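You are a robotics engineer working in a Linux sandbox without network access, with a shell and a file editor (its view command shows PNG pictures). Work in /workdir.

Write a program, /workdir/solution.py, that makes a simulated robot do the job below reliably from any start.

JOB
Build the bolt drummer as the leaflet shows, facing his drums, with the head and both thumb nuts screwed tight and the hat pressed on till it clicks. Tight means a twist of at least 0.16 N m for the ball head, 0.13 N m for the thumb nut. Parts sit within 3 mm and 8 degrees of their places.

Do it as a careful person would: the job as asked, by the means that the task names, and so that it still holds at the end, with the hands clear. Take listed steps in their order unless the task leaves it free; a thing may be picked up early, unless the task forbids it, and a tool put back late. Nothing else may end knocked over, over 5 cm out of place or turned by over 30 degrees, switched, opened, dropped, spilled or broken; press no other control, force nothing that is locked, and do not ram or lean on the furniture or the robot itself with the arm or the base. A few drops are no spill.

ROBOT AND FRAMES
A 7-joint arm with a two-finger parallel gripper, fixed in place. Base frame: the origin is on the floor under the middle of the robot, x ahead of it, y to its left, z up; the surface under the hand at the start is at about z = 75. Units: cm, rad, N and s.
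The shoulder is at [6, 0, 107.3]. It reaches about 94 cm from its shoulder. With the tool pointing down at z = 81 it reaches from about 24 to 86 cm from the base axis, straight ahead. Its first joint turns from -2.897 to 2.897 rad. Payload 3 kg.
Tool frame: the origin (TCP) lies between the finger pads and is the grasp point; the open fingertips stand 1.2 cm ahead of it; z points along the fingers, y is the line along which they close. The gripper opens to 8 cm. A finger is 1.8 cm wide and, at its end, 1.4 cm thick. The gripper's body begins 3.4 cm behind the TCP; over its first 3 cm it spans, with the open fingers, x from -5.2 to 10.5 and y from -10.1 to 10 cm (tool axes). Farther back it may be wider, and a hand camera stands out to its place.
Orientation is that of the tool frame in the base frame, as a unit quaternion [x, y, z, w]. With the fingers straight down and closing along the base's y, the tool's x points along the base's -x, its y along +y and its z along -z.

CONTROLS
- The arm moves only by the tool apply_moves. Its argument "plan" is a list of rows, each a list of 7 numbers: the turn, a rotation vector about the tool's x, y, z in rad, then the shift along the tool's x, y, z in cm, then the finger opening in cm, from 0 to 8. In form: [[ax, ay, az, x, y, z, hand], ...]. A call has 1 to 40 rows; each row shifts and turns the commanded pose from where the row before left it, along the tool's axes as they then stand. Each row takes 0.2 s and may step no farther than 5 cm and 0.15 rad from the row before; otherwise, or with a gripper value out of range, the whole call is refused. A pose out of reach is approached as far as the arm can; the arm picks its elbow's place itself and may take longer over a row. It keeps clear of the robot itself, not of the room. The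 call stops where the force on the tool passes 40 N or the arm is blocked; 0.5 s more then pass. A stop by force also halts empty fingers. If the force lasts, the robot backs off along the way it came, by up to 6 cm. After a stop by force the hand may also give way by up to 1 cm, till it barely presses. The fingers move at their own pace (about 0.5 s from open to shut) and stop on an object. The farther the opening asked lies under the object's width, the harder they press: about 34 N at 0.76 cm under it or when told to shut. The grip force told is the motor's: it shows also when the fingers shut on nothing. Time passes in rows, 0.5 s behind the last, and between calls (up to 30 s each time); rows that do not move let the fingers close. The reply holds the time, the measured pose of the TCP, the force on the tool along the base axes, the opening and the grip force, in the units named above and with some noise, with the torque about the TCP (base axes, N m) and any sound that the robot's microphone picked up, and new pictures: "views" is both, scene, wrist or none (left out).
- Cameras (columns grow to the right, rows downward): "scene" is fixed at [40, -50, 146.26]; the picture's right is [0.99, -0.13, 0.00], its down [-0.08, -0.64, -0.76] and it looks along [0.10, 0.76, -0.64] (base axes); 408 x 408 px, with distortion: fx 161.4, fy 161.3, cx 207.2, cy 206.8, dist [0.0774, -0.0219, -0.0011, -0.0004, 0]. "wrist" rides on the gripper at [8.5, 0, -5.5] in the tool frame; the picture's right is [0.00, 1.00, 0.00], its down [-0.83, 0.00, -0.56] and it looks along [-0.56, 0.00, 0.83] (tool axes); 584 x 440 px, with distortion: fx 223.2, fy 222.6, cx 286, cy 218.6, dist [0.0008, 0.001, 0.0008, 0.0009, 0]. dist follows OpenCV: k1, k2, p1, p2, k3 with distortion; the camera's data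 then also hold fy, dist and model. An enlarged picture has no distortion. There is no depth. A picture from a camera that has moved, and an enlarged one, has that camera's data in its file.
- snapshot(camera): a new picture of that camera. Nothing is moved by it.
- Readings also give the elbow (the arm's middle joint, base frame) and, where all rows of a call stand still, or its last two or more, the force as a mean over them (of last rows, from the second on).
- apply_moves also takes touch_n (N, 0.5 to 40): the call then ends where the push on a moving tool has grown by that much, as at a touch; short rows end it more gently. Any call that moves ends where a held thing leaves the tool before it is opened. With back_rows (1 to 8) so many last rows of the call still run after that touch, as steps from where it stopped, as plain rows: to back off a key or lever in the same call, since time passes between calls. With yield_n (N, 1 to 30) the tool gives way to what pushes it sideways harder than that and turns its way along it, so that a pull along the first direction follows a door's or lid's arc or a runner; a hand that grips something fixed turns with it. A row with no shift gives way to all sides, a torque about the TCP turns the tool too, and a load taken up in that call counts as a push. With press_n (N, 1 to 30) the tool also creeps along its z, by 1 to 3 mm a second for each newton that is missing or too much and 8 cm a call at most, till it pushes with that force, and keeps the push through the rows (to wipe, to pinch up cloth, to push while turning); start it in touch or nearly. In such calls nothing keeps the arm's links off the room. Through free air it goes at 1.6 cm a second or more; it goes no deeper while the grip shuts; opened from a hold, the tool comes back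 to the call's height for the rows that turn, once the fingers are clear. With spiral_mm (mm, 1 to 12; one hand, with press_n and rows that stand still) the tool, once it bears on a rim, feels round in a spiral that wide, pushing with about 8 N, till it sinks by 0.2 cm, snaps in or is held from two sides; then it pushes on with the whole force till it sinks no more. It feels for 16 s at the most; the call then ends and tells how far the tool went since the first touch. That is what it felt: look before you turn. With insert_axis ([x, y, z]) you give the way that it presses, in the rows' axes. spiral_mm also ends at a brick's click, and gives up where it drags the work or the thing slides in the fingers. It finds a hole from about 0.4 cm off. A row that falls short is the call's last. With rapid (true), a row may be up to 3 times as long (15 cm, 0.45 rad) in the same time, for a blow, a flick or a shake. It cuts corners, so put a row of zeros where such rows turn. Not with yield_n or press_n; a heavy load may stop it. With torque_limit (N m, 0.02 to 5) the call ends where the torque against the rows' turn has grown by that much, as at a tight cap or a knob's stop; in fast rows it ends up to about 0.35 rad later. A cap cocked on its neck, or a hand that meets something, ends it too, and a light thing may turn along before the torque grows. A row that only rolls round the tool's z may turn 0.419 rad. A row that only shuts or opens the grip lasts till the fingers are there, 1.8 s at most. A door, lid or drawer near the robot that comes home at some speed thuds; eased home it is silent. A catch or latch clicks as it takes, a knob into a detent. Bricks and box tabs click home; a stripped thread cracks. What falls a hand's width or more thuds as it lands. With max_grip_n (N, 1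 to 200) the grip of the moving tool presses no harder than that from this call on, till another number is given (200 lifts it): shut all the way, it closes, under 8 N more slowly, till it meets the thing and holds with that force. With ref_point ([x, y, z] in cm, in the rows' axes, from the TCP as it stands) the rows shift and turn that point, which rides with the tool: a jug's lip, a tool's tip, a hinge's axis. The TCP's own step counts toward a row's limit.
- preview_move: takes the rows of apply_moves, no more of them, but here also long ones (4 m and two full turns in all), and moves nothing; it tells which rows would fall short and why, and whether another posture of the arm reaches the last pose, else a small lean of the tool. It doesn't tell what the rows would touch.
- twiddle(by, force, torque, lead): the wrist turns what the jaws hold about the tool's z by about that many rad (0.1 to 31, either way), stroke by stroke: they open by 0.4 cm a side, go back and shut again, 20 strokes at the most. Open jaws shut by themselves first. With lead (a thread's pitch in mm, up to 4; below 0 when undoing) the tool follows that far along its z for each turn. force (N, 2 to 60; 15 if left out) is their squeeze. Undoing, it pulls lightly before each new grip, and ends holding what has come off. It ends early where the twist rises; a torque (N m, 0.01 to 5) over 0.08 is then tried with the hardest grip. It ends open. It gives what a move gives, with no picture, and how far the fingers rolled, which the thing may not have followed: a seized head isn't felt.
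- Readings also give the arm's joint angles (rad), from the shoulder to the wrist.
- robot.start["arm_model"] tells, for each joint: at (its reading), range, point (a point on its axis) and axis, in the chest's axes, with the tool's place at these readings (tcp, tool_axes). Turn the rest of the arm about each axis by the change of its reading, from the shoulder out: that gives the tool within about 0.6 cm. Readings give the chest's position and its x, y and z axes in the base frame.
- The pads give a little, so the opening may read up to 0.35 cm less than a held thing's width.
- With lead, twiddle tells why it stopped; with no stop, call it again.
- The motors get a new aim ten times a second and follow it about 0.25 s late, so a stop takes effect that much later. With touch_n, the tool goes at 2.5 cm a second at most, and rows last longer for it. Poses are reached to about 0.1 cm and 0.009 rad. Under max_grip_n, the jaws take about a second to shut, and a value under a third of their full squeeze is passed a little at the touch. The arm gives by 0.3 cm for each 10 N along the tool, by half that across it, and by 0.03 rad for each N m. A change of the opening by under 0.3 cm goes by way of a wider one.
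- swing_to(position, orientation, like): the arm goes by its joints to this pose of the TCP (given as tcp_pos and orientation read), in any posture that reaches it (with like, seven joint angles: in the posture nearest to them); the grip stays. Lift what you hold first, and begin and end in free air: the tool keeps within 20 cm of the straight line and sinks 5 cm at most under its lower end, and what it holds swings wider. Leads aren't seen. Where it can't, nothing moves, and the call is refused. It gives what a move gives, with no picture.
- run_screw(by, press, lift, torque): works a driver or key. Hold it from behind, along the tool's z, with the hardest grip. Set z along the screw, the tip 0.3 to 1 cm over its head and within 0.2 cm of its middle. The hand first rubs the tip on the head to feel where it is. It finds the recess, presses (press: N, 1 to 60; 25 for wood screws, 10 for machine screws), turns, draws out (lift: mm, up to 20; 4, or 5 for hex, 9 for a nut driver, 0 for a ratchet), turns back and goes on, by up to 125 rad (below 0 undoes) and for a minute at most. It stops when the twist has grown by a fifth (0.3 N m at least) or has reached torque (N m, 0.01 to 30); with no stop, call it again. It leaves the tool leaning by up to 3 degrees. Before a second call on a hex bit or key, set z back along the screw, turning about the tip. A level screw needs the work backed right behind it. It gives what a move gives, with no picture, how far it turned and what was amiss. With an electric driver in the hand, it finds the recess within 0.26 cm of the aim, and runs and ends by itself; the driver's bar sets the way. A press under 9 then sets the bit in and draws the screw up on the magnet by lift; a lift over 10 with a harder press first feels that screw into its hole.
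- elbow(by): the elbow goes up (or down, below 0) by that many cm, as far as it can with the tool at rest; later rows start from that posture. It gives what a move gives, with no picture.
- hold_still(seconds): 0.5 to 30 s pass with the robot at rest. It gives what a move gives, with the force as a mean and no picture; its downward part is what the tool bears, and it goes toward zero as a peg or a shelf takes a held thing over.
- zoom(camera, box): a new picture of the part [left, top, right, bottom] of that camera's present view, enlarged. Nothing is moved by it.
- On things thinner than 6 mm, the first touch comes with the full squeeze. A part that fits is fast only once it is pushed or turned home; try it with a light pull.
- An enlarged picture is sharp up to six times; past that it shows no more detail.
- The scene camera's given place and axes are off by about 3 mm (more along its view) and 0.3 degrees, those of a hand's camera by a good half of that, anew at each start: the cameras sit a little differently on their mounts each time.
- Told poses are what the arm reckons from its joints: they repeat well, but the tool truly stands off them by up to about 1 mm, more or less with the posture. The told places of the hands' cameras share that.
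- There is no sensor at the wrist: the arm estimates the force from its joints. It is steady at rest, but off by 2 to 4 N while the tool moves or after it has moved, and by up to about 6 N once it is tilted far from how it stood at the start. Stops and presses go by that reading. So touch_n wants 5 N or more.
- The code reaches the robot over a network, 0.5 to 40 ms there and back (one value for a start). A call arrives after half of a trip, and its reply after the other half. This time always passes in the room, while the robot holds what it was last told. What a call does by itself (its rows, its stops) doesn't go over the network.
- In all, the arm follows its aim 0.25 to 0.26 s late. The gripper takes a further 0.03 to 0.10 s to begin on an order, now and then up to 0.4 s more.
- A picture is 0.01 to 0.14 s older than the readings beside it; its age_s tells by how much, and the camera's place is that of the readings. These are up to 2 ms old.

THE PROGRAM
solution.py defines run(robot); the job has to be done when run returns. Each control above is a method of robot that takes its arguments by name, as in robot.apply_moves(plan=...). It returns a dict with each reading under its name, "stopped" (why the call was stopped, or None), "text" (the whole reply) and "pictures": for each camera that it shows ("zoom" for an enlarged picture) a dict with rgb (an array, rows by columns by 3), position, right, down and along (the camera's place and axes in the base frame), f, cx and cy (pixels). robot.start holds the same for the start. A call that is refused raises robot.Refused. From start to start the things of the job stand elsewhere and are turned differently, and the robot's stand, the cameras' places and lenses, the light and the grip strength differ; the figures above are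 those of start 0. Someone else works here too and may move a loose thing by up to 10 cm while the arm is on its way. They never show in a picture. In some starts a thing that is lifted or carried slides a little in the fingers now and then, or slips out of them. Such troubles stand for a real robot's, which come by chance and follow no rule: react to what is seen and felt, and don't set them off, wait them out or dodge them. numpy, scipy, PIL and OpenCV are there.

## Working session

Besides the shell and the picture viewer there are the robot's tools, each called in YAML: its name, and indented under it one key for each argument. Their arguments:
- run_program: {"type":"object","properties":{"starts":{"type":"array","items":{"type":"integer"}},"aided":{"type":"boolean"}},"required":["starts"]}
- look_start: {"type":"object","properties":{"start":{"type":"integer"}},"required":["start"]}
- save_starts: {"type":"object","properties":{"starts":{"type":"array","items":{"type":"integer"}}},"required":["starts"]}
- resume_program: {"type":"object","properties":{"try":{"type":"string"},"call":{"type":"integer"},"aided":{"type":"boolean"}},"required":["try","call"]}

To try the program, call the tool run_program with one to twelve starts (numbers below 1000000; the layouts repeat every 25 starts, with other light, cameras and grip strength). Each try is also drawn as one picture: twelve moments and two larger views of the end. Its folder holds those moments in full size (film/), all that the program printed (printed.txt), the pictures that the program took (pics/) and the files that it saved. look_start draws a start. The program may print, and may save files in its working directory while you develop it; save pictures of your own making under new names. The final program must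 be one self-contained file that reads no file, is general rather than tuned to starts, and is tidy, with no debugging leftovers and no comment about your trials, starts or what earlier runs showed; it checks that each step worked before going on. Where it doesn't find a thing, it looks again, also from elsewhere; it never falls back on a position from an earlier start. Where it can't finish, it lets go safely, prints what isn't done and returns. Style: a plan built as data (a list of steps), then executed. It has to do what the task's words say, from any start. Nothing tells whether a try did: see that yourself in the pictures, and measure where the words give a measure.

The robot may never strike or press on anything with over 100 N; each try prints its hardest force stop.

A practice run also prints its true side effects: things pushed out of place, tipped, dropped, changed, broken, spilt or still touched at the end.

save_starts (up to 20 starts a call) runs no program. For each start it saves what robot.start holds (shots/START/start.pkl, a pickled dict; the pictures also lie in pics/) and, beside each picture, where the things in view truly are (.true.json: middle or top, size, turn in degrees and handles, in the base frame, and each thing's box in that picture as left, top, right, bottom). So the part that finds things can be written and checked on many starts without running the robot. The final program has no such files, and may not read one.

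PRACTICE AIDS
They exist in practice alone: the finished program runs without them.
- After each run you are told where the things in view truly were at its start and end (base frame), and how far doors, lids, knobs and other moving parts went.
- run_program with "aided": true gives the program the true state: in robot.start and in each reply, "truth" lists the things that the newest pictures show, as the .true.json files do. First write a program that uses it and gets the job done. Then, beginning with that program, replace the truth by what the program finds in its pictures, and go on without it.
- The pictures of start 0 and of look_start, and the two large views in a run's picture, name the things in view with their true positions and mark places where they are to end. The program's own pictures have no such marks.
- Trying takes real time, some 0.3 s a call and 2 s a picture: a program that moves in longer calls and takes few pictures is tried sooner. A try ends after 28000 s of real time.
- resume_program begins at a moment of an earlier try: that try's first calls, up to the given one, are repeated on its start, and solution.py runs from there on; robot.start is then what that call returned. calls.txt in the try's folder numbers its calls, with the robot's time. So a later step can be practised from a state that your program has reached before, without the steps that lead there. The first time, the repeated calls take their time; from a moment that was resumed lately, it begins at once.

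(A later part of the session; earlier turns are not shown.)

```bash
cd /workdir; cat src/j_build.py
```

```text
# ---------------------------------------------------------------- handling the parts

CARRYING, HARDEST = 20, 200  # grips
SIDESTEPS = [(-6.5, 0, -1), (0, 6, -1), (0, -6, -1), (4, 0, -4)]  # to a second place to look from, in the tool's axes
NUDGES = [(0, 0), (0.1, 0), (-0.1, 0), (0, 0.1), (0, -0.1)]  # tries at a post, along and across the camera's view


class Hold(NamedTuple):
    """A part in the fingers."""
    name: str
    pose: np.ndarray  # in the tool's frame
    width: float

    @property
    def kind(self):
        return KIT[self.name]

    @property
    def load(self):
        cloud = self.kind.shape.cloud
        return [Block(carry(self.pose, corners(*zip(cloud.min(0), cloud.max(0)))))]


class Handler:
    """Picks parts up and puts them down."""

    def __init__(self, arm, bench):
        self.arm, self.bench, self.hold, self.shunned, self.last_seen = arm, bench, None, [], None

    def planner(self, name, part=None):
        return Planner(KIT[name], self.bench.room(part), self.arm.shoulder, self.shunned)

    def look_twice(self, near, points):
        """Views of some points from a place to the side of a tool pose, and then from that pose."""
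        arm, room, load, views = self.arm, self.bench.room(), self.hold.load if self.hold else (), []
        fars = [shift(z=3) @ near @ shift(*step) for step in SIDESTEPS]
        fars = [shift(z=max(room.headroom(far, 8, 1.2), room.rise(far, load, 1.5), 0)) @ far for far in fars]
        for pose in fars[np.argmin(np.minimum(arm.strain(fars), 9) + (0, 0.8, 0.8, 1.5))], near:
            arm.travel(pose, room, load)
            views.append(arm.look(points))
        return views

    def fetch(self, name, seat):
        """Takes a loose part in a grasp that suits its seat; where there is none, it first lays the part otherwise."""
        for _ in range(4):
            if self.arm.crooked:
                self.arm.straighten()
            part = self.bench.find(name, self.last_seen)
            self.last_seen = part.middle
            move, opening = self.approach(part, seat)
            self.pick(part, move.grasp, opening)
            if move.seat is seat:
                return
            self.park(move.seat)
        raise Setback("it can't be laid so as to suit its seat")

    def plan(self, part, seat):
        return self.planner(part.name, part).plan(part.pose, seat)

    def approach(self, part, seat):
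        """Goes over a part and measures it there; tells the move to make with it, and the opening to take it with."""
        arm, move = self.arm, self.plan(part, seat)
        for _ in range(3):
            arm.opening = min(move.grasp.span + 2.5, 8) if move else 8.0
            near = shift(z=5) @ part.pose @ move.grasp.pose if move else self.bench.stations(part.middle, [Z * 8])[0]
            self.inspect(part, near)
            planner = self.planner(part.name, part)
            for again in (False, True):
                move = self.plan(part, seat) if again else move
                opening = move and planner.opening(part, move.grasp)
                if opening and np.abs(shift(z=5) @ part.pose @ move.grasp.pose - near)[:3, :3].max() < 0.3:
                    return move, opening
            if move is None:
                break
        raise Setback("there is no way to take it")

    def inspect(self, part, near):
        """Measures a loose part anew from close by; where it is not there, it is struck off."""
        bench, shape = self.bench, part.kind.shape
        views = self.look_twice(near, about(carry(part.pose, shape.centre), shape.radius + 1))
        covers = FITTINGS + bench.bodies(part)
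        swept = sweep(shape, [part.pose], views, (1.2 * X, 1.2 * Y), 0.1, covers)
        seen = likelier(*(settled(part.name, pose, views, covers, 0.25) for pose in (part.pose, swept)))
        rivals = judged(guesses_about(part.middle, views, sorted(set(bench.unbuilt))), views, covers, 3)
        seen = likelier(seen, rivals[0]) if rivals else seen
        still_there = fit(seen.kind.shape, seen.pose, views[1:], loose(0.001, 0.001), 0.01, covers).support > 0.22
        if not (still_there and believable(seen, views, covers)):
            bench.strike_off(part)
            raise Setback("it is not where it was seen")
        if seen.name != part.name:
            bench.strike_off(part)
            self.last_seen = bench.enter(seen)
            raise Setback(f"that is a {seen.name}")
        part.pose, part.support, part.proof = seen.pose, seen.support, seen.proof

    def pick(self, part, grasp, opening):
        arm, tool = self.arm, part.pose @ grasp.pose
        arm.opening = opening
        arm.move(shift(z=5) @ tool, shift(z=2.5) @ tool, pace=2.0)
        arm.settle(shift(z=2.5) @ tool)
        arm.feel(tool, 0.3)
        self.shunned.append(tool)
        if length(arm.tool[:3, 3] - tool[:3, 3]) > 0.25:
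            raise Setback("the fingers met something on their way down")
        arm.grip(0, max_grip_n=CARRYING)
        if not grasp.width - 0.5 < arm.width < grasp.width + 0.35:
            arm.grip(opening)
            raise Setback("the fingers did not close on it")
        self.shunned.pop()
        self.bench.loose.remove(part)
        self.hold = Hold(part.name, inverse(arm.tool) @ tool @ inverse(grasp.closed), grasp.width)
        arm.rise(1.5, pace=0.5)
        self.check_hold()

    def check_hold(self):
        if self.arm.width < 0.3:
            self.hold, self.last_seen = None, self.arm.tool[:3, 3]
            raise Setback("it slipped from the fingers")

    def measure_hold(self, view):
        """Settles how the part lies in the fingers, where it may have slid or swung."""
        tool, shape = self.arm.tool, self.hold.kind.shape
        guesses = [tool @ turn(Y * swing) @ self.hold.pose for swing in np.arange(-0.7, 0.71, 0.07)]
        swept = sweep(shape, guesses, [view], tool[:3, [0, 2]].T, 0.1)
        freedom = loose((0.02, 0.06, 0.02), (0.1, 0.03, 0.1), tool)
        match = likelier(*(fit(shape, pose, [view], freedom, 0.2, pivot=tool[:3, 3])
                           for pose in (tool @ self.hold.pose, swept)))
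        if match.support > 0.2:
            self.hold = self.hold._replace(pose=inverse(tool) @ match.pose)

    def measure_post(self, views, tip):
        """Moves the arm's origin so that the post or stud with that tip is where the views show it."""
        shape, pose = next((part.body for part in self.bench.built if gap_to(tip, [part.body]) < 0.1), (PLINTH, HERE))
        covers = [body for body in self.bench.bodies() if body[0] is not shape]
        views[-1].covers.append((self.hold.kind.shape, self.arm.tool @ self.hold.pose))
        swept = sweep(shape, [pose], views, (0.6 * X, 0.6 * Y), 0.06, covers)
        match = likelier(*(fit(shape, start, views, loose(0.001, 0.1), 0.15, covers, tip) for start in (pose, swept)))
        if match.support > 0.15:
            self.arm.origin = self.arm.origin @ shift(*(carry(match.pose @ inverse(pose), tip) - tip)[:2])

    def seating(self, seat, near=None):
        """The tool's pose with the held part on a seat, and how far above that to let go."""
        _, pose, height = self.planner(self.hold.name).put(self.hold.pose, self.hold.width, seat._replace(slack=0.3), near)
        if pose is None:
            raise Setback("it lies in the fingers so that it can't be put there")
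        return pose @ inverse(self.hold.pose), height

    def aim(self, seat):
        """Carries the part over a seat and measures both; tells their seating."""
        kind, tool = self.hold.kind, self.seating(seat, self.arm.tool if self.over(seat) else None)[0]
        trunk = carry(seat.pose, kind.trunk)
        tip, over = np.append(trunk.mean(0)[:2], trunk[:, 2].min() + seat.lead), shift(z=seat.lead + 1.6)
        views = self.look_twice(over @ tool, np.vstack([about(tip, 2.2), carry(over @ seat.pose, kind.shape.cloud)]))
        self.check_hold()
        self.measure_hold(views[1])
        if seat.lead:
            self.measure_post(views, tip)
        return self.seating(seat, tool)

    def over(self, seat):
        return length((self.arm.tool @ self.hold.pose - seat.pose)[:2, 3]) < 1

    def enter(self, seat):
        """Brings the held part onto the end of its post; tells their seating."""
        arm = self.arm
        for nudge in NUDGES:
            tool, height = self.aim(seat)
            along = unit((arm.camera(tool).eye - tool[:3, 3]) * (1, 1, 0))
            tool = shift(*nudge[0] * along + nudge[1] * np.cross(Z, along)) @ tool
            arm.move(shift(z=seat.lead + 1.6) @ tool, shift(z=seat.lead + 0.4) @ tool, pace=1.0)
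            arm.settle(shift(z=seat.lead + 0.4) @ tool)
            arm.feel(shift(z=max(seat.lead - 0.7, height)) @ tool, 0.12)
            self.check_hold()
            if arm.tool[2, 3] - tool[2, 3] < seat.lead - min(0.42, 0.55 * seat.lead):
                return tool, height
            arm.move(shift(z=seat.lead + 1.6) @ tool, pace=1.0)
        raise Setback("it does not go onto its post")

    def let_go(self):
        """Opens the fingers and lifts them a little."""
        self.arm.grip(self.arm.width + LETTING_GO + 0.08)
        self.hold = None
        self.arm.rise(1.5, pace=0.5)

    def park(self, seat):
        """Puts the held part down on the board."""
        tool, height = self.aim(seat)
        self.arm.move(shift(z=1.6) @ tool)
        self.arm.feel(shift(z=height + 0.03) @ tool, 0.15)
        self.check_hold()
        part = Part(self.hold.name, self.arm.tool @ self.hold.pose)
        self.bench.loose.append(part)
        self.last_seen = part.middle
        self.let_go()

    def set_down(self):
        """Puts the held part down on a free place of the board, however it lies in the fingers."""
        arm, room, hold = self.arm, self.bench.room(), self.hold
        spots = self.planner(hold.name).free_spots()
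        tools = [shift(*spot) @ turn(Z * yaw) @ placed(arm.tool, 8 * Z) for spot in spots for yaw in np.arange(-3, 3, 0.5)]
        heights = np.array([room.headroom(tool, hold.width + LETTING_GO) for tool in tools])
        best = np.argmin(np.minimum(arm.strain(tools), 9) + heights)
        lowest = carry(tools[best] @ hold.pose, hold.kind.shape.cloud)[:, 2].min()
        arm.travel(tools[best], room, hold.load)
        arm.feel(shift(z=max(heights[best], BOARD - lowest - 0.3)) @ tools[best], 0.25)
        self.last_seen = arm.tool[:3, 3]
        self.let_go()

    def recover(self):
        """Leaves the hand empty and clear of everything."""
        for _ in range(3):
            with suppress(Setback):
                if self.hold:
                    self.check_hold()
                    self.set_down()
                return self.arm.rise(max(self.bench.room().headroom(self.arm.tool, self.arm.width, 2.0), 3.0))
            with suppress(Setback):
                self.arm.straighten()


# ---------------------------------------------------------------- building

class Thread(NamedTuple):
    pitch: float
    entry: float  # how far above its seat the part takes
    grip: float  # how far above its seat the fingers turn it
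    spare: float  # turns beyond its seat that quick strokes may go
    stroke: float  # the length of the strokes that tighten it
    twist: float  # what the wrist is to feel at the end of several of them


class Step(NamedTuple):
    action: str  # a method of Builder
    name: str  # of the part
    seat: Seat
    thread: Thread = None


class Builder(Handler):
    """Carries out steps."""

    def __init__(self, arm, bench):
        super().__init__(arm, bench)
        self.part = None  # the step's part, once it is on its post

    def do(self, step):
        self.part, self.shunned, self.last_seen = None, [], None
        for _ in range(7):
            try:
                return getattr(self, step.action)(step)
            except Setback as setback:
                print(f"{step.name}: {setback}")
                self.recover()
        raise Failure(f"the {step.name} could not be put on")

    def put_on(self, name, seat):
        """Fetches a part and lets it down its post, unless that is done."""
        if not self.part:
            self.fetch(name, seat)
            tool, height = self.enter(seat)
            self.arm.feel(shift(z=height + 0.03) @ tool, 0.3)
            self.leave(Part(name, tool @ self.hold.pose))

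    def leave(self, part):
        self.part = part
        self.bench.built.append(part)
        self.let_go()

    def take_back(self, trouble):
        """Counts the step's part as loose again."""
        self.bench.built.remove(self.part)
        self.bench.loose.append(self.part)
        self.part = None
        raise Setback(trouble)

    def gauge(self, seat):
        """Measures the step's part on its post; tells how far it is above a seat, or None where it doesn't show."""
        arm, part, shape = self.arm, self.part, self.part.kind.shape
        arm.rise(max(seat.pose[2, 3] + seat.lead + part.kind.height + 2.5 - arm.tool[2, 3], 1.0))
        view = arm.look(np.vstack([about(carry(shift(z=z) @ seat.pose, shape.centre), shape.radius) for z in (0, seat.lead)]))
        covers = FITTINGS + self.bench.bodies(part)
        rest = shift(*carry(seat.pose, Z * part.kind.height / 2) - part.middle) @ part.pose
        yaws = np.arange(-0.5, 0.51, 0.1) if part.kind.sides else [0]
        swept = sweep(shape, [shift(z=seat.lead / 2) @ rest @ turn(Z * yaw) for yaw in yaws], [view],
                      [Z * (seat.lead / 2 + 0.3)], 0.06, covers)
        freedom = loose((0.02, 0.02, 0.08), (0.03, 0.03, 0.15))
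        match = likelier(*(fit(shape, pose, [view], freedom, 0.15, covers, pose[:3, 3]) for pose in (rest, swept)))
        if match.support < 0.22:
            return None
        part.pose = match.pose
        return part.middle[2] - carry(rest, Z * part.kind.height / 2)[2]

    def slide_on(self, step):
        self.put_on(step.name, step.seat)
        height = self.gauge(step.seat)
        if height is None:
            return
        if height > 0.3:
            self.take_back("it hangs above its seat")
        if self.part.kind.sides == 1 and length(turn_between(step.seat.pose, self.part.pose)) > deg(4.5):
            self.take_back("it has turned on its way down")

    def press_on(self, step):
        arm = self.arm
        if not self.part:
            self.fetch(step.name, step.seat)
            arm.clicked = False
            tool, _ = self.enter(step.seat)
            self.press(shift(z=-0.8) @ tool)
            self.leave(Part(step.name, tool @ self.hold.pose))
        if self.gauge(step.seat) is None and not arm.clicked:
            self.take_back("it is not on its stud")
        if not arm.clicked:
            top = self.bench.stations(carry(step.seat.pose, Z * self.part.kind.height), [Z * 1.2])[0]
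            arm.opening = 0.0
            arm.travel(shift(z=1.5) @ top, self.bench.room())
            self.press(shift(z=-0.8) @ top)
            arm.rise(2.0)
        if not arm.clicked:
            raise Setback("it has not clicked")

    def press(self, limit):
        """Goes down in small steps till something clicks or bears hard, or down to a limit."""
        arm = self.arm
        free = arm.reading["ft_force"][2]
        for _ in range(int((arm.tool[2, 3] - limit[2, 3]) / 0.1)):
            if arm.clicked or arm.reading["ft_force"][2] - free > 20:
                return
            arm.run_rows(arm.rows(arm.tool, shift(z=-0.1) @ arm.tool, 1.0))

    def screw_on(self, step):
        seat, thread = step.seat, step.thread
        self.put_on(step.name, Seat(shift(z=thread.entry) @ seat.pose, seat.lead - thread.entry))
        height = self.gauge(seat)
        if height is None:
            self.take_back("it is not on its post")
        wrench = Wrench(self.arm, self.bench.room(self.part), self.part, seat.pose[2, 3] + thread.grip)
        wrench.take_up(self.bench.room())
        wrench.run_down(2 * np.pi * (min(height, thread.entry) / thread.pitch + thread.spare))
        tight = wrench.tighten(thread.stroke, thread.twist)
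        self.arm.rise(1.5, pace=0.5)
        if not tight:
            raise Setback("it is not yet tight")
        if (self.gauge(seat) or 0) > 0.25:
            raise Setback("it binds above its seat")


class Wrench:
    """The upright hand turning a part on its post, stroke by stroke, within the angle that is free for it."""

    def __init__(self, arm, room, part, z):
        self.arm, width = arm, part.kind.pinches[0].width
        self.shut, self.opened = max(width - 1.0, 0), width + 0.6
        out = part.pose[:3, 3] - arm.shoulder
        tools = [downward(np.arctan2(out[1], out[0]) - roll, (*part.pose[:2, 3], z)) for roll in np.arange(-3.2, 1.7, 0.05)]
        free = np.isfinite(arm.strain(tools)) & [room.headroom(tool, self.opened, 0.15) <= 0 for tool in tools]
        runs = [list(run) for is_free, run in groupby(range(len(tools)), free.__getitem__) if is_free]
        run = max(runs, key=len, default=[])
        if len(run) < 8:
            raise Failure(f"there is no room to turn the {part.name}")
        spare = max((len(run) - 60) // 2, 0)
        self.start, self.angle = tools[run[spare]], 0.05 * (len(run) - 1 - 2 * spare)

    def take_up(self, room):
        self.arm.opening = self.opened
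        self.arm.travel(shift(z=3) @ self.start, room)
        self.arm.settle(shift(z=3) @ self.start)
        self.arm.grip(self.opened, max_grip_n=HARDEST)
        self.arm.feel(self.start, 0.3)
        self.arm.settle(self.start)

    def roll(self, by, opening):
        count = int(np.ceil(abs(by) / 0.4))
        return [[0, 0, by / count, 0, 0, 0, opening]] * count + [[0] * 6 + [opening]]

    def forth(self, by):
        """Grips, bears down a little, and turns."""
        return [[0] * 6 + [self.shut], [0] * 5 + [0.06, self.shut], *self.roll(by, self.shut)]

    def release(self):
        return [[0] * 6 + [self.opened]] * 2

    def back(self, by):
        return [[0] * 5 + [-0.06, self.opened], *self.roll(-by, self.opened)]

    def run(self, rows):
        if not self.arm.run_rows(rows):
            self.arm.grip(self.opened)
            raise Setback(self.arm.reading["stopped"])

    def run_down(self, angle):
        count = max(int(np.ceil(angle / self.angle)), 0)
        for _ in range(count):
            self.run(self.forth(angle / count) + self.release() + self.back(angle / count))

    def tighten(self, stroke, twist):
        """Turns till the part holds against that twist at the end of three strokes; tells whether it came to that."""
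        stroke, twists = min(stroke, self.angle), []
        for count in range(int(12 / stroke)):
            self.run((self.back(stroke) if count else []) + self.forth(stroke))
            held = self.arm.reading["ft_torque"][2]
            self.run(self.release())
            twists.append(held - self.arm.reading["ft_torque"][2])
            if sum(felt > twist for felt in twists[-5:]) >= 3:
                return True
        return False
```

```bash
cd /workdir; cat dev/lib.py dev/x_log.py dev/x_trace.py dev/tplan.py dev/tfind.py dev/tshow.py dev/tw.py dev/build.py dev/ed.py
```

```text
import glob,sys
sys.path.insert(0,'/workdir/dev')
for _f in sorted(glob.glob('/workdir/src/*.py')): exec(compile(open(_f).read(),_f,'exec'))
from io_ import *
np.set_printoptions(precision=3,suppress=True,linewidth=150)
def overlay(view,items,crop=None,covers=(),up=2,spacing=4):
    im=view.rgb.copy(); im=cv2.resize(im,None,fx=up,fy=up,interpolation=cv2.INTER_CUBIC); allp=[]
    for k,(sh,po) in enumerate(items):
        p,t=seen_outline(sh,po,view,covers,spacing); uv=(view.project(p)+0.5)*up-0.5; allp.append(uv)
        for u in uv: cv2.circle(im,(int(u[0]*16),int(u[1]*16)),14,[(0,255,0),(255,0,255),(255,255,0)][k%3],-1,cv2.LINE_AA,4)
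    if crop:
        uv=np.vstack(allp)
        if len(uv):
            c=(uv.min(0)+uv.max(0))/2; h=max(((uv.max(0)-uv.min(0))/2*crop).max(),40*up)
            im=cv2.getRectSubPix(im,(int(2*h),int(2*h)),(float(c[0]),float(c[1])))
        else: im=im[:400,:400]
    return im
def support(shape,pose,views,sigma=1.0,covers=()):
    w=[]
    for v in views:
        p,t=seen_outline(shape,pose,v,covers)
        if len(p): w.append(Trace(v,p,t,3*sigma).match(np.zeros(len(p)),sigma)[1])
    return np.concatenate(w).mean()
def model():
    return pickle.load(open('/workdir/runs/013_start1/model.pkl','rb'))
def raw_outline(shape,eye,step):
    return joined([s.outline(eye,step) for s in shape.solids+((shape.bore,) if shape.bore else ())])
def pose6(x): return shift(*x[3:6])@turn(x[:3])
def dimfit(make,p0,sd,pics,sig=(8,5,3,2,1.4,1,1,1),quiet=False):
    """make(p)->(items[(shape,pose,[pic idx])], corr or list of corr); p0, sd dicts"""
    names=[k for k in p0 if sd.get(k,0)>0]; p=dict(p0); base=[V(q) for q in pics]; told=[v.pose.copy() for v in base]
    S=np.array([sd[k] for k in names])
    def cams(c): return [t@(c[i] if isinstance(c,list) else c) for i,t in enumerate(told)]
    for s in sig:
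        items,c=make(p); C=cams(c); rec=[]
        for k,(sh,po,idx) in enumerate(items):
            for i in idx:
                v=base[i]; v.pose=C[i]; eye=carry(inverse(po),v.eye); step=4.0/v.scale(carry(po,sh.centre))*1.00137
                P,T=raw_outline(sh,eye,step)
                keep=(np.abs(sh.distance(P))<0.004)&(length(np.cross(T,unit(eye-P)))>0.2)&v.shows(carry(po,P))
                keep[keep]=~sh.hides(P[keep],eye,sh.SIGHT_STEPS)
                if keep.any(): rec.append((k,i,step,keep,Trace(v,carry(po,P[keep]),T[keep]@po[:3,:3].T,3*s)))
        J=[np.zeros((r[3].sum(),len(names))) for r in rec]
        for j,n in enumerate(names):
            q=dict(p); q[n]+=1e-5; it,c=make(q); C=cams(c)
            for r,(k,i,step,keep,tr) in enumerate(rec):
                sh,po,_=it[k]; v=base[i]; v.pose=C[i]; P,_=raw_outline(sh,carry(inverse(po),v.eye),step)
                if len(P)==len(keep):
                    d=((v.project(carry(po,P[keep]))-tr.pixels)*tr.normals).sum(1)/1e-5; d[np.abs(d)>5000]=0; J[r][:,j]=d
        x=np.zeros(len(names)); off=np.array([p[k]-p0[k] for k in names])
        for _ in range(8):
            N=np.diag(1/S**2); g=-(off+x)/S**2; W=[]
            for (k,i,step,keep,tr),j in zip(rec,J):
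                gap,w=tr.match(j@x,s); A=j.T*w/(2*s)**2; N=N+A@j; g=g+A@gap; W.append(w)
            x+=np.linalg.solve(N,g)
        for n,d in zip(names,x): p[n]+=d
    if not quiet:
        e=np.sqrt(np.diag(np.linalg.inv(N)))
        print('support',round(np.concatenate(W).mean(),3),' '.join(f'{n}={p[n]:.3f}' + (f'(±{ee:.2f})' if ee>0.02 else '') for n,ee in zip(names,e)))
    items,c=make(p)
    for v,C in zip(base,cams(c)): v.pose=C
    return p,base
def six(p,n): return pose6(np.array([p.get(n+k,0) for k in ('a','b','c','x','y','z')]))
def sixp(n,r,t): return {n+k:0.0 for k in 'abcxyz'},{n+k:v for k,v in zip('abcxyz',[*np.broadcast_to(r,3),*np.broadcast_to(t,3)])}
def V(p,corr=np.eye(4),B=np.eye(4)): return View(p,inverse(B)@told_pose(p)@corr)
def level(B): 
    L=turn(Z*np.arctan2(B[1,0],B[0,0])); L[:3,3]=carry(B,[0,5,77])-carry(L,[0,5,77]); return L
def data(s):
    d=survey(s); d['corr'],B=pickle.load(open('/workdir/dev/prep.pkl','rb'))[s]; d['B']=level(B)
    d['views']=[V(p,d['corr'],d['B']) for j,vc,p in d['survey']]; d['tiles']={}
    for (j,vc,p),v in zip(d['survey'],d['views']): d['tiles'].setdefault((j,vc),[]).append(v)
    return d
NAMES=list(KIT)+['brass sleeve','small cymbal','thumb nut']
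def data2(s):
    f=sorted(glob.glob(f'/workdir/runs/*_start{s}/survey.pkl'))[-1]; d=pickle.load(open(f,'rb'))
    if 'tiles' in d: d['tiles']=[(a,b,[View(p,pose,[(fingers(8.0),t)]) for p,pose,t in vs]) for a,b,vs in d['tiles']]
    else:
        d=data(s); d['origin']=d['B']; d['shoulder']=carry(inverse(d['B']),[6,0,107.3])
        d['tiles']=[((-45.5+20.2*j,-25.3+20.2*j),(-21.7,0) if vc<-10 else (0,21.5),vs) for (j,vc),vs in d['tiles'].items()]
    T=[]
    for t in d['things']+survey(s%25)['things']:
        n={'steel hat':'hat'}.get(t['name'],t['name']); c=carry(inverse(d['origin']),t['centre'])
        if n in KIT and not any(o[0]==n and length(o[1]-c)<1.5 for o in T): T.append((n,c,t['tilt']))
    d['truth']=T; return d
import pickle,time
np.set_printoptions(precision=2,suppress=True,linewidth=170,legacy='1.25')
_LOG=open('log.txt','w',buffering=1); _N=[0]
def note(*a): print('   #',*a,file=_LOG)
class Logged:
    def __init__(s,robot): s.r=robot; s.things=[]
    def __getattr__(s,k):
        f=getattr(s.r,k)
        if k in('start','Refused'): return f
        def g(**a):
            r=f(**a); _N[0]+=1
            for t in r.get('truth') or []:
                if not any(t['name']==o['name'] and length(np.subtract(t['centre'],o['centre']))<.3 for o in s.things): s.things.append(t)
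            if 'tcp_pos' in r and k not in('zoom','snapshot'):
                o=_ARM[0].origin if _ARM else np.eye(4)
                print(_N[0],k[:5],len(a.get('plan',[])),*[f'{x}={y}' for x,y in a.items() if x not in('plan','like','position','orientation')],'t',r['clock'],carry(inverse(o),r['tcp_pos']),'w',r['grip_width'],'q',np.round(r['joint angles'],1),'f',np.round(r['ft_force']),'tz',r['ft_torque'][2],(r['stopped'] or '')[:90],*[l for l in r['text'].split('\n') if 'heard' in l],file=_LOG)
            else: print(_N[0],k,file=_LOG)
            return r
        return g
_ARM=[]; _init=Arm.__init__
def _new(self,robot): _init(self,robot); _ARM[:]=[self]
Arm.__init__=_new
import sys
def _fmt(p): return f'{p[:3,3].round(2)} z{p[:3,2].round(2)} yaw {np.degrees(np.arctan2(p[1,0],p[0,0])):.1f}'
_fit=fit; _SAVE=[]
def fit(shape,pose,views,*a,**k):
    m=_fit(shape,pose,views,*a,**k); f=sys._getframe(1)
    while f.f_code.co_name.startswith('<'): f=f.f_back
    n=f.f_code.co_name
    if n in('measure_hold','measure_post','gauge','inspect'):
        piv=f.f_locals.get('tip',carry(pose,shape.centre))
        note(n,f'sup {m.support:.2f} proof {m.proof:.1f} d',(carry(m.pose@inverse(pose),piv)-piv).round(2),'rot',np.degrees(turn_between(pose,m.pose)).round(1),'at',_fmt(m.pose))
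    return m
def _wrap(cls,name,before=None,after=None):
    g=getattr(cls,name)
    def h(self,*a,**k):
        if before: before(self,*a,**k)
        t=time.time(); r=g(self,*a,**k)
        if after: after(self,r,time.time()-t,*a,**k)
        return r
    setattr(cls,name,h)
_T0=time.time()
def _state(self,step):
    note('=====',step.name,'call',_N[0],'real',round(time.time()-_T0),'clock',self.arm.reading['clock'])
    b=self.bench; a=self.arm
    pickle.dump(dict(call=_N[0],step=[s is step for s in PLAN].index(True),origin=a.origin,corr=a.correction,opening=a.opening,shoulder=a.shoulder,loose=[(p.name,p.pose,p.support,p.proof) for p in b.loose],built=[(p.name,p.pose) for p in b.built]),open(f'state{[s is step for s in PLAN].index(True):02d}.pkl','wb'))
_wrap(Builder,'do',before=_state)
_wrap(Bench,'survey',before=lambda s,x,y:note('survey',x,y,s.missing),after=lambda s,r,t,x,y:[note('  ',p.name,_fmt(p.pose),f'{p.support:.2f} {p.proof:.1f}') for p in s.loose]+[note('missing',s.missing,round(t))])
def _lean(T): return round(np.degrees(angle(T[:3,2],-Z)))
_wrap(Handler,'plan',after=lambda s,m,t,part,seat:note('plan',part.name,m and f'cost {m.cost:.1f} w {m.grasp.width} lean {_lean(part.pose@m.grasp.pose)} {"direct" if m.seat is seat else "DETOUR "+_fmt(m.seat.pose)}',f't {t:.1f}'))
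_wrap(Handler,'inspect',before=lambda s,p,near:note('inspect',p.name,_fmt(p.pose)),after=lambda s,r,t,p,near:note('seen',_fmt(p.pose),f'sup {p.support:.2f} proof {p.proof:.1f}'))
_wrap(Handler,'seating',after=lambda s,r,t,*a:note('seating lean',_lean(r[0]),'h',round(r[1],2),r[0][:3,3].round(2)))
_wrap(Handler,'recover',before=lambda s:note('RECOVER',repr(sys.exc_info()[1])))
_wrap(Builder,'gauge',after=lambda s,r,t,seat:note('GAUGE',s.part.name,r and round(r,2),np.degrees(turn_between(seat.pose,s.part.pose)).round(1)))
_wrap(Wrench,'take_up',before=lambda s,room:note('sector',round(s.angle,2)))
def _look(s,v,t,near,points):
    pickle.dump(dict(views=[(x.picture,x.pose,x.covers[0][1]) for x in v],tool=s.arm.tool,width=s.arm.width,hold=s.hold and tuple(s.hold),built=[(p.name,p.pose) for p in s.bench.built],loose=[(p.name,p.pose) for p in s.bench.loose]),open(f'look{_N[0]:04d}.pkl','wb'))
_wrap(Handler,'look_twice',after=_look)
_run=run
def run(robot):
    _run(Logged(robot)); print('real',round(time.time()-_T0),'calls',_N[0],'clock',_ARM[0].reading['clock'])
exec(open('/workdir/dev/lib.py').read())
import time
def lean(T): return round(np.degrees(angle(T[:3,2],-Z)))
def desc(T,sh):
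    P=Posture(T,sh); return f"lean {lean(T)}{'c' if T[2,0]<-.1 else ''} sp {P.span:.1f} b {P.bend:.2f} sw {P.swivel:.1f} r {P.roll:.1f}"
only=[a.replace('_',' ') for a in sys.argv[1:] if not a.isdigit() and a!='-v']
for s in map(int,[a for a in sys.argv[1:] if a.isdigit()]):
    try: sh=pickle.load(open(f'/workdir/dev/sh{s}.pkl','rb'))
    except: sh=data2(s)['shoulder']; pickle.dump(sh,open(f'/workdir/dev/sh{s}.pkl','wb'))
    loose_=[Part(n,p) for n,p in pickle.load(open(f'/workdir/dev/parts{s}.pkl','rb'))]; built=[]
    for st in PLAN:
        part=next((p for p in loose_ if p.name==st.name),None)
        if part:
            loose_.remove(part)
        if part and (not only or st.name in only):
            pl=Planner(part.kind,Room([p.body for p in loose_+built]),sh); t=time.time(); m=pl.plan(part.pose,st.seat)
            if m is None: print(s,f'{st.name:14s} NONE',part.middle.round(1),part.pose[:3,2].round(2),round(time.time()-t,1))
            else:
                c,pose,h=pl.put(inverse(m.grasp.closed),m.grasp.width,m.seat); tag='direct' if m.seat is st.seat else 'DETOUR'
                if '-v' in sys.argv or m.cost>4 or tag!='direct' or time.time()-t>6: print(s,f'{st.name:14s}',tag,f'cost {m.cost:.1f} g {m.grasp.cost:.2f} w {m.grasp.width:.2f} |',desc(part.pose@m.grasp.pose,sh),'|',desc(pose@m.grasp.closed,sh),f'h {h:.1f} t {time.time()-t:.0f}',flush=True)
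        built.append(Part(st.name,st.seat.pose))
exec(open('/workdir/dev/lib.py').read())
import time
for s in map(int,sys.argv[1:]):
    d=data2(s); t0=time.time(); cands=[]; sure=[]; n=[0]
    g0=guesses_about
    def guesses_about(*a): n[0]+=1; return g0(*a)
    for a,b,vs in d['tiles']:
        f=recognise(vs,a,b,sorted(set(NAMES)),[p.body for p in sure]); cands+=f
        sure=[p for p in picked_out(cands,NAMES) if p.certain]
    guesses_about=g0
    parts=picked_out(cands,NAMES); T=d['truth']; used=set(); line=[]
    print('== start',s,'time',round(time.time()-t0,1),'spots',n[0],'parts',len(parts),'truth',len(T))
    for p in parts:
        c=carry(p.pose,p.kind.shape.centre); m=[i for i,t in enumerate(T) if t[0]==p.name and length(t[1]-c)<.7]; used|=set(m)
        tilt=np.degrees(np.arccos(np.clip(abs(p.pose[2,2]) if p.kind.flips else p.pose[2,2],-1,1)))
        rival=max([q for q in cands if q.name!=p.name and length(q.middle-p.middle)<1.5],key=lambda q:q.worth,default=None)
        tt=T[m[0]][2] if m else 0; tt=min(tt,180-tt) if p.kind.flips else tt
        if not m or not p.certain or (abs(tilt-tt)>3 and p.name!='ball bearing') or (rival and rival.worth>.6*p.worth):
            print('ok ' if m else 'BAD',f'{p.name:15s}',c.round(1),f'tilt {tilt:.0f}/{tt} sup {p.support:.2f} proof {p.proof:.1f}',rival and (rival.name,round(rival.worth/p.worth,2)))
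    for i,t in enumerate(T):
        if i not in used: print('MISS',t[0],t[1].round(1),t[2])
    pickle.dump([(p.name,p.pose) for p in parts],open(f'/workdir/dev/parts{s}.pkl','wb'))
exec(open('/workdir/dev/lib.py').read())
ims=[];L=[]
for arg in sys.argv[1:]:
    s,name=arg.split(':'); name=name.replace('_',' '); d=data2(int(s))
    p=[Part(n,q) for n,q in pickle.load(open(f'/workdir/dev/parts{s}.pkl','rb')) if n==name][-1]; c=carry(p.pose,p.kind.shape.centre)
    a,b,vs=[t for t in d['tiles'] if t[0][0]<c[0]<t[0][1] and t[1][0]<c[1]<t[1][1]][0]
    v=min(vs,key=lambda v:length((v.eye-c)[:2]))
    g=np.stack(np.meshgrid(np.linspace(-6,6,300),np.linspace(6,-6,300),[0.]),-1)[:,:,0]+c
    im=sample(v.rgb,v.project(g)).copy(); w=unit((d['shoulder']-c)[:2]); cv2.line(im,(150+int(110*w[0]),150-int(110*w[1])),(150+int(150*w[0]),150-int(150*w[1])),(0,255,0),2)
    ims.append(im); L.append(f"{s} r{length((d['shoulder']-c)[:2]):.0f} {c.round(0)[:2]}")
grid(ims,5,w=250,labels=L)
import sys,re,glob
for f in glob.glob(f'/workdir/runs/{sys.argv[1]}*/log.txt'):
    prev=None; out=[]; on=False
    for l in open(f):
        if '# sector' in l: on=True; out.append('\n'+l.strip()+' '); prev=None
        elif '#' in l:
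            if on and 'GAUGE' in l: out.append(' | '+l.strip()[:28]); on=False
        elif on:
            m=re.match(r'(\d+) apply (\d+) .*w ([\d.]+) .* f \[(.*)\] tz (\S+)',l)
            if m:
                n,w,tz=int(m[2]),float(m[3]),float(m[5])
                if n==2 and prev and prev[1]<w-.3: out.append(f'{round(100*(prev[2]-tz))} ')
                prev=(n,w,tz)
    print(f,''.join(out))
"""python3 dev/build.py [extra.py ...] : src/*.py (+extras) -> solution.py"""
import glob,sys
s=''.join(open(f).read() for f in sorted(glob.glob('/workdir/src/*.py')))
for f in sys.argv[1:]: s+='\n\n'+open(f).read()
open('/workdir/solution.py','w').write(s); compile(s,'s','exec'); print(len(s.splitlines()),'lines')
def sub(p,*pairs):
    p='/workdir/'+p; s=open(p).read()
    for a,b in zip(pairs[::2],pairs[1::2]):
        assert s.count(a)==1,(s.count(a),a)
        s=s.replace(a,b)
    open(p,'w').write(s)
```

```bash
cd /workdir; ls runs | tr '\n' ' '; for r in 016 017 018 019 020 022 023 024; do echo "== $r"; grep -i -E "twid|torque_l|twist" runs/${r}_start*/printed.txt | cut -c1-260 | head -14; done
```

```text
002_start1 004_start0 005_start0 006_start0 006_start3 007_start0 008_start0 009_start1 010_start0 010_start1 010_start10 010_start11 010_start2 010_start3 010_start4 010_start5 010_start6 010_start7 010_start8 010_start9 011_start12 011_start13 011_start14 011_start15 011_start16 011_start17 011_start18 011_start19 011_start20 011_start21 011_start22 011_start23 012_start24 013_start1 014_start1 015_start1 016_start1 017_start1 018_start1 019_start1 020_start1 021_start1 022_start1 023_start1 024_start1 025_start3 026_start3 027_start0 027_start13 027_start16 027_start18 027_start2 027_start4 027_start5 027_start7 028_start2 028_start5 029_start1 == 016
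TW {'by': 31, 'force': 15, 'lead': 1.25, 'torque': 0.22} | the twist at the wrist rose to the torque asked for | rolled 3.683 4 dz 0.03 z 87.53 [0.2, 0.1, 0.7] [-0.01, -0.01, -0.09] 3.64 -0.237 349.1 : 4
stopped: the twist at the wrist rose to the torque asked for
== 017
== 018
== 019
== 020
== 022
== 023
== 024
-0.30433481752004055 1079.7 ['stops so far: 2, the hardest at 40 N', 'stopped: the twist at the wrist rose to the torque asked for']
-0.30233862097002373 1093.2 ['stops so far: 2, the hardest at 40 N', 'stopped: the twist at the wrist rose to the torque asked for']
```

```bash
cd /workdir; python3 dev/tw.py 029; sed -n 1,80p dev/exp7.py; cat dev/exp8.py
```

```text
/workdir/runs/029_start1/log.txt 
# sector 2.95 8 -3 1 1 1 6 0 -1 3 0 1 0 -2 1 -1 0 6 11 31 20 24 25  | # GAUGE ball head -0.02 [-0.
# sector 1.5 -2 14 1 18 7 5 2 16 16 -1 0 18  | # GAUGE thumb nut -0.03 [  1
# sector 2.25 3 -6 -9 9 10 5 21 5 6 -7 1 5  | # GAUGE thumb nut 0.04 [ 0.2
# sector 2.25 16 10 11 6 8 -6 7 13 1 -8 18 0  | # GAUGE thumb nut -0.03 [1.1
# sector 2.25 4 3 2 5 4 10 -3 -10 -4 9 8 9  | # GAUGE thumb nut -0.06 [1.2
# sector 2.25 1 9 6 13 7 9 -4 1 7 6 15 15  | # GAUGE thumb nut -0.09 [1.1
# sector 2.25 10 5 9 -2 21 0 15 3 12  | # GAUGE thumb nut -0.07 [0.4
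import pickle
np.set_printoptions(precision=3,suppress=True,linewidth=150)
def around(p,r): return p+corners((-r,r),(-r,r),(-r*.6,r*.6))
def run(robot):
    a=Arm(robot); B=shift(49.115,25.07,0.06)@turn(Z*deg(-45.06)); H=deg(45)
    a.opening=8; a.move(shift(0,0,8)@a.tool,downward(H,carry(B,[-14,-10,100]))); print(a.calibrate(),a.correction[:3,3])
    def up(z=95): a.move(placed(a.tool,a.tool[:3,3]*[1,1,0]+Z*z))
    def goto(T,z=95): a.move(placed(a.tool,a.tool[:3,3]*[1,1,0]+Z*z),placed(T,T[:3,3]*[1,1,0]+Z*z),T)
    def err(T): return (a.tool[:3,3]-T[:3,3]).round(2),turn_between(T,a.tool).round(3)
    def pick(name,po,gz,w,h=H,G=None,hexa=False):
        sh=SHAPES[name]
        T=downward(h,carry(po,[0,0,gz])) if G is None else po@G
        a.opening=min(8,w+1.4)
        goto(T@shift(-6,0,-10)); v1=a.look(around(carry(po,sh.centre),sh.radius))
        a.move(shift(0,0,6)@T); v2=a.look(around(carry(po,sh.centre),sh.radius))
        if hexa:
            po=max((fit(sh,po@turn(Z*deg(k)),[v1,v2],loose((.01,.01,.1),.1),.15) for k in range(0,60,10)),key=lambda r:r[1])[0]
        po0=po; po=sweep(sh,po,[v1,v2],np.array([X,Y])*.8,.08); po,s=fit(sh,po,[v1,v2],loose((.01,.01,.05),.15),.15)
        print('PICK',name,'moved',po[:3,3]-po0[:3,3],round(s,2))
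        if hexa:
            y=np.arctan2(po[1,0],po[0,0]); h=h+(y-h+deg(30))%deg(60)-deg(30)
        T=downward(h,carry(po,[0,0,gz])) if G is None else po@G
        a.move(shift(0,0,3)@T); e=err(shift(0,0,3)@T); ok=a.move(T,touch_n=7); print(' err',e,err(T),ok)
        a.grip(0,force=20); print(' width',a.width,a.reading['gripper_force'],a.reading['ft_force'])
        return inverse(a.tool)@po
    def aim(name,held,seat,tip,free=True,H=H):
        sh=SHAPES[name]; nonlocal B
        def target():
            S=B@seat
            if free:
                T=S@inverse(held); k=np.arctan2(-T[1,0],-T[0,0]); S=S@turn(Z*wrap(H-k)) 
            return S@inverse(held)
        T=target(); lift=tip+2.0-seat[2,3]; tp=carry(B,[seat[0,3],seat[1,3],tip])
        goto(shift(0,0,lift+2)@T@shift(-7,0,0)); v1=a.look(around(tp,2.5))
        a.move(shift(0,0,lift)@T); v2=a.look(np.vstack([around(tp,1.5),carry(a.tool@held,sh.skin)]))
        cov=[(Shape(*fingers(a.width)),a.tool)]
        po,s=fit(sh,a.tool@held,[v2],loose((.02,.05,.02),(.1,.03,.1),a.tool),.2,cov); h2=inverse(a.tool)@po
        print(' held shift',h2[:3,3]-held[:3,3],turn_between(held,h2),round(s,2)); held=h2
        B2,s=fit(PLINTH,B,[v1,v2],loose(.001,.1),.15,cov+[(sh,po)],pivot=tp); print(' plinth',carry(B2@inverse(B),tp)-tp,round(s,2)); B=B2
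        T=target(); a.move(shift(0,0,lift-1.5)@T); print(' err',err(shift(0,0,lift-1.5)@T))
        return T
    def put(name,held,seat,tip,low=0,free=True):
        T=aim(name,held,seat,tip,free)
        T=shift(0,0,max(0.05,low-T[2,3]))@T
        ok=a.move(T,touch_n=7,pace=.25); print(' in',ok,a.reading['stopped'],err(T),a.reading['ft_force'],a.width)
        a.grip(a.width+1.0); up(93); v=a.look(around(carry(B,seat[:3,3]),4))
        po,s=fit(SHAPES[name],B@seat,[v],loose((.02,.02,.05),(.02,.02,.2)),.3); print(' seat',(inverse(B)@po)[:3,3],round(s,2),a.reading['clock'])
    def screw(name,held,seat,tip,lead,tq):
        T=aim(name,held,seat,tip)
        ok=a.move(T,touch_n=6); print(' in',ok,a.reading['stopped'],err(T),a.reading['ft_force'],a.width); a.look(around(a.tool[:3,3],2))
        return T
    up_=lambda x,y,z: shift(x,y,z+.06)
    def snd(r): return [l for l in r['text'].split('\n') if 'sound' in l or 'heard' in l or 'click' in l or 'crack' in l]
    held=pick('thumb nut',up_(56.11,-1.09,75.6),1.35,1.8)
    seat=shift(-8.21,6.6,82.29); c=carry(B,seat[:3,3]); az=np.arctan2(c[1],c[0]-6); h0=az-1.40; h1=deg(-45+68); print('sector',np.degrees([h0,h1]))
    T=aim('thumb nut',held,seat,83.46,H=h1)
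    for i in range(22):
        r=a.call('apply_moves',plan=[[0,0,0,0,0,.1,0]]); print('nut',round(r['tcp_pos'][2]-T[2,3],2),r['ft_force'],r['grip_width'],snd(r),r['stopped'])
        if r['ft_force'][2]>5 or r['stopped']: break
    st=h1-h0; z=a.tool[2,3]; a.look(around(c+Z*.5,2))
    for k in range(34):
        a.grip(0,force=15 if k<18 else 25 if k<28 else 200)
        z-=0.125*st/2/np.pi*(1 if k<22 else 0)
        a.opening=0; P=placed(a.tool@turn(Z*st),[*a.tool[:2,3],z])
        r=a.call('apply_moves',plan=np.array(a.rows(a.tool,P,4)+a.rest(1)).tolist()); t1=r['ft_torque'][2]; f=r['ft_force']; w=r['grip_width']; s1=snd(r)
        a.grip(2.4); t2=a.reading['ft_torque'][2]
        print(k,'z',round(r['tcp_pos'][2]-T[2,3],2),'held',round(t1-t2,3),f,a.reading['ft_force'],w,s1,r['stopped'],round(r['clock']))
        a.move(placed(downward(h1,[0,0,0]),[*T[:2,3],z]))
        if k%6==5: a.look(around(c+Z*.5,2))
    up(95); v=a.look(around(c,2.5))
np.set_printoptions(precision=3,suppress=True,linewidth=150)
def around(p,r): return p+corners((-r,r),(-r,r),(-r*.6,r*.6))
def run(robot):
    a=Arm(robot); a.opening=2.4; T=a.tool@turn(Z*.2); a.move(T); c=T[:3,3]-Z*.8
    def yaw(): return np.arctan2(-a.tool[1,0],-a.tool[0,0])
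    for k in range(3):
        a.grip(0,force=200); L=[a.reading['ft_torque'][2]]
        for i in range(10):
            L.append(a.call('apply_moves',plan=[[0,0,.025,0,0,0,0]])['ft_torque'][2])
        for i in range(3): L.append(a.call('apply_moves',plan=[[0,0,0,0,0,0,0]])['ft_torque'][2])
        f=a.reading['ft_force']
        a.grip(2.4); print(L,a.reading['ft_torque'][2],f,a.reading['ft_force']); a.move(T)
    for k in range(6):
        a.grip(0,force=200); t0=a.reading['ft_torque'][2]
        t1=a.call('apply_moves',plan=[[0,0,.1,0,0,0,0]]*2)['ft_torque'][2]; f=a.reading['ft_force']
        t2=a.call('apply_moves',plan=[[0,0,0,0,0,0,2.4]])['ft_torque'][2]; print(t0,t1,t2,round(t1-t2,2),f,a.reading['ft_force']); a.opening=2.4; a.move(T)
    for tq in (.15,.15,.25):
        y=yaw(); r=a.call('twiddle',by=.6,lead=1.0,torque=tq,force=30); print(yaw()-y,r['clock'],[l for l in r['text'].split('\n') if ':' not in l[:18] or 'stop' in l]); a.move(T)
```

```bash
cd /workdir; tail -n 32 runs/016_start1/printed.txt | cut -c1-220; echo; tail -n 30 runs/024_start1/printed.txt | cut -c1-220; echo; tail -n 42 runs/023_start1/printed.txt | cut -c1-160
```

```text
[0.831, -0.41, -0.012, 2.691, -0.009, 0.862, 0.038] None
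True [ 0.149 -0.168 -0.477]
PICK ball head moved [ 0.023  0.021 -0.042] 0.32
 err (array([0.07, 0.03, 0.03]), array([0.006, 0.   , 0.001])) (array([ 0.03,  0.04, -0.03]), array([-0.001,  0.002,  0.001])) True
 width 2.42 17.1 [-1.0, -1.1, 1.8]
 held shift [-0.026  0.013 -0.044] [ 0.021 -0.025  0.   ] 0.62
 plinth [-0.007  0.023 -0.001] 0.32
 err (array([-0.01, -0.03,  0.03]), array([-0.003,  0.003, -0.001]))
 in False stopped in row 15: the force on the tool changed by as much as was asked; the commanded pose now lies on the row's line, as far along as the tool got (array([0.04, 0.01, 0.24]), array([-0.004,  0.003, -0.001]))
TW {'by': 1.5, 'force': 15, 'lead': 1.25, 'torque': 0.22} | None | rolled 1.501 2 dz -0.01 z 87.71 [-0.9, -0.4, 0.6] [-0.03, -0.16, -0.03] 3.81 1.196 224.1 : 2
TW {'by': 6, 'force': 15, 'lead': 1.25, 'torque': 0.22} | None | rolled 6.004 3 dz 0.02 z 87.73 [-0.6, 0.0, 0.5] [0.0, -0.13, -0.06] 3.79 0.932 251.9 : 3
TW {'by': 31, 'force': 15, 'lead': 1.25, 'torque': 0.22} | None | rolled 17.104 6 dz -0.23 z 87.5 [-0.1, -0.5, 2.2] [-0.05, -0.11, 0.04] 3.74 2.07 314.2 : 6
TW {'by': 31, 'force': 15, 'lead': 1.25, 'torque': 0.22} | the twist at the wrist rose to the torque asked for | rolled 3.683 4 dz 0.03 z 87.53 [0.2, 0.1, 0.7] [-0.01, -0.01, -0.09] 3.64 -0.237 349.1 : 4
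stopped: the twist at the wrist rose to the torque asked for
TW {'by': 6, 'force': 15, 'lead': 1.25, 'torque': 0.22} | None | rolled 6.004 4 dz 0.02 z 87.55 [-0.1, -0.2, -1.6] [-0.01, -0.2, 0.03] 3.75 -0.436 381.2 : 4

[0.05, 0.19, 0.17, 0.25, 0.16, 0.16, 0.09, -0.01, -0.06, -0.07, 0.08, 0.08, 0.04, 0.06] -0.05 [0.5, -6.2, -1.7] [-1.7, -0.9, -1.5]
[-0.02, 0.14, 0.04, 0.07, 0.05, -0.08, -0.04, -0.03, -0.06, -0.01, 0.02, -0.06, -0.09, -0.08] -0.07 [-0.2, -6.4, -1.9] [-1.2, -0.8, -2.6]
[0.07, 0.19, 0.18, 0.25, 0.16, 0.0, 0.11, 0.06, 0.11, 0.1, 0.05, -0.02, -0.07, -0.03] -0.04 [2.3, -2.6, 0.5] [-0.1, -0.3, 0.8]
0.13 0.28 0.14 0.14 [-0.4, -0.2, -0.4] [0.2, 0.0, -0.7]
0.02 0.08 0.02 0.06 [-0.1, -0.7, -0.4] [0.5, -1.5, -0.4]
-0.08 -0.19 -0.17 -0.02 [-0.1, -1.9, 0.3] [-1.1, -0.5, -0.1]
0.03 0.13 0.15 -0.02 [-1.2, -3.6, -1.2] [-1.5, -1.8, -0.5]
0.17 0.23 0.24 -0.01 [0.0, -1.7, -2.0] [-0.7, -0.1, -3.4]
0.06 0.23 0.19 0.04 [-2.0, -0.5, -0.8] [-0.6, -1.7, -0.2]
-0.30433481752004055 1079.7 ['stops so far: 2, the hardest at 40 N', 'stopped: the twist at the wrist rose to the torque asked for']
-0.30233862097002373 1093.2 ['stops so far: 2, the hardest at 40 N', 'stopped: the twist at the wrist rose to the torque asked for']
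-0.6316727862629969 1108.3 ['stops so far: 2, the hardest at 40 N']

0 z 83.73 t -0.04 0.07 0.07 0.07 0.06 yaw 0.0 0.0063 [-4.0, -2.4, 2.1] 1.71 13.4 [] None 887
1 z 83.74 t -0.1 0.18 0.17 0.13 0.14 yaw 0.0 0.0 [-1.3, -0.6, 0.5] 1.71 14.0 [] None 895
2 z 83.75 t -0.02 0.05 0.02 -0.04 -0.04 yaw 0.0025 0.0025 [-0.4, -1.3, -0.9] 1.74 14.1 [] None 904
3 z 83.75 t 0.02 -0.07 -0.06 -0.05 -0.06 yaw 0.0 -0.0 [-1.2, -1.0, 2.7] 1.74 14.0 [] None 912
4 z 83.7 t 0.07 -0.16 -0.14 -0.09 -0.1 yaw 0.0 0.0 [-0.9, 0.2, -1.0] 1.74 14.0 [] None 921
5 z 83.69 t 0.02 0.18 0.14 0.04 0.03 yaw 0.0 0.0 [-3.7, -3.9, 2.9] 1.73 21.3 [] None 930
6 z 83.78 t 0.11 -0.08 -0.09 -0.18 -0.18 yaw 0.0 -0.0 [0.5, -5.0, -1.9] 1.69 21.4 [] None 939
7 z 83.7 t 0.0 -0.03 -0.04 -0.19 -0.13 yaw 0.0 0.0 [0.3, -4.4, 0.3] 1.69 21.7 [] None 947
8 z 83.77 t -0.09 0.1 0.11 -0.01 -0.05 yaw 0.0 0.0 [1.4, -1.7, -0.9] 1.68 36.7 [] None 955
9 z 83.75 t 0.05 0.12 0.03 -0.07 -0.08 yaw -0.0019 -0.0019 [-1.1, -1.3, 0.3] 1.68 37.3 [] None 964
10 z 83.76 t 0.07 0.02 0.02 -0.17 -0.16 yaw -0.0025 -0.0025 [-0.7, -3.8, -0.7] 1.68 36.9 [] None 972
11 z 83.72 t 0.17 0.18 0.22 0.06 0.05 yaw -0.0025 -0.0025 [-0.8, -3.3, -0.5] 1.68 36.4 [] None 980
12 z 83.75 t -0.08 0.15 0.2 0.15 0.12 yaw -0.0019 -0.0019 [-2.4, -5.3, 2.1] 1.68 36.7 [] None 988
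13 z 83.73 t 0.07 0.21 0.12 0.0 0.02 yaw 0.0 -0.0 [-2.6, -3.7, 1.0] 1.68 37.0 [] None 997
clock: 996.6
tcp_pos: [48.06, 35.44, 83.73]
orientation: [0.296, 0.955, -0.002, 0.0]
ft_force: [-2.6, -3.7, 1.0]
ft_torque: [0.02, -0.05, 0.21]
grip_width: 1.68
gripper_force: 37.3
joint angles: [0.674, 0.393, 0.024, 2.218, -0.021, 0.536, 1.318]
elbow: [21.29, 12.49, 133.4]
joints allow a turn about the tool's z of: [1.396, -5.585]
chest position: [-0.02, 0.0, 107.3]
chest axes: [[1.0, 0.0, 0.0001], [0.0, 1.0, 0.0001], [-0.0001, -0.0001, 1.0]]
stops so far: 2, the hardest at 40 N
```

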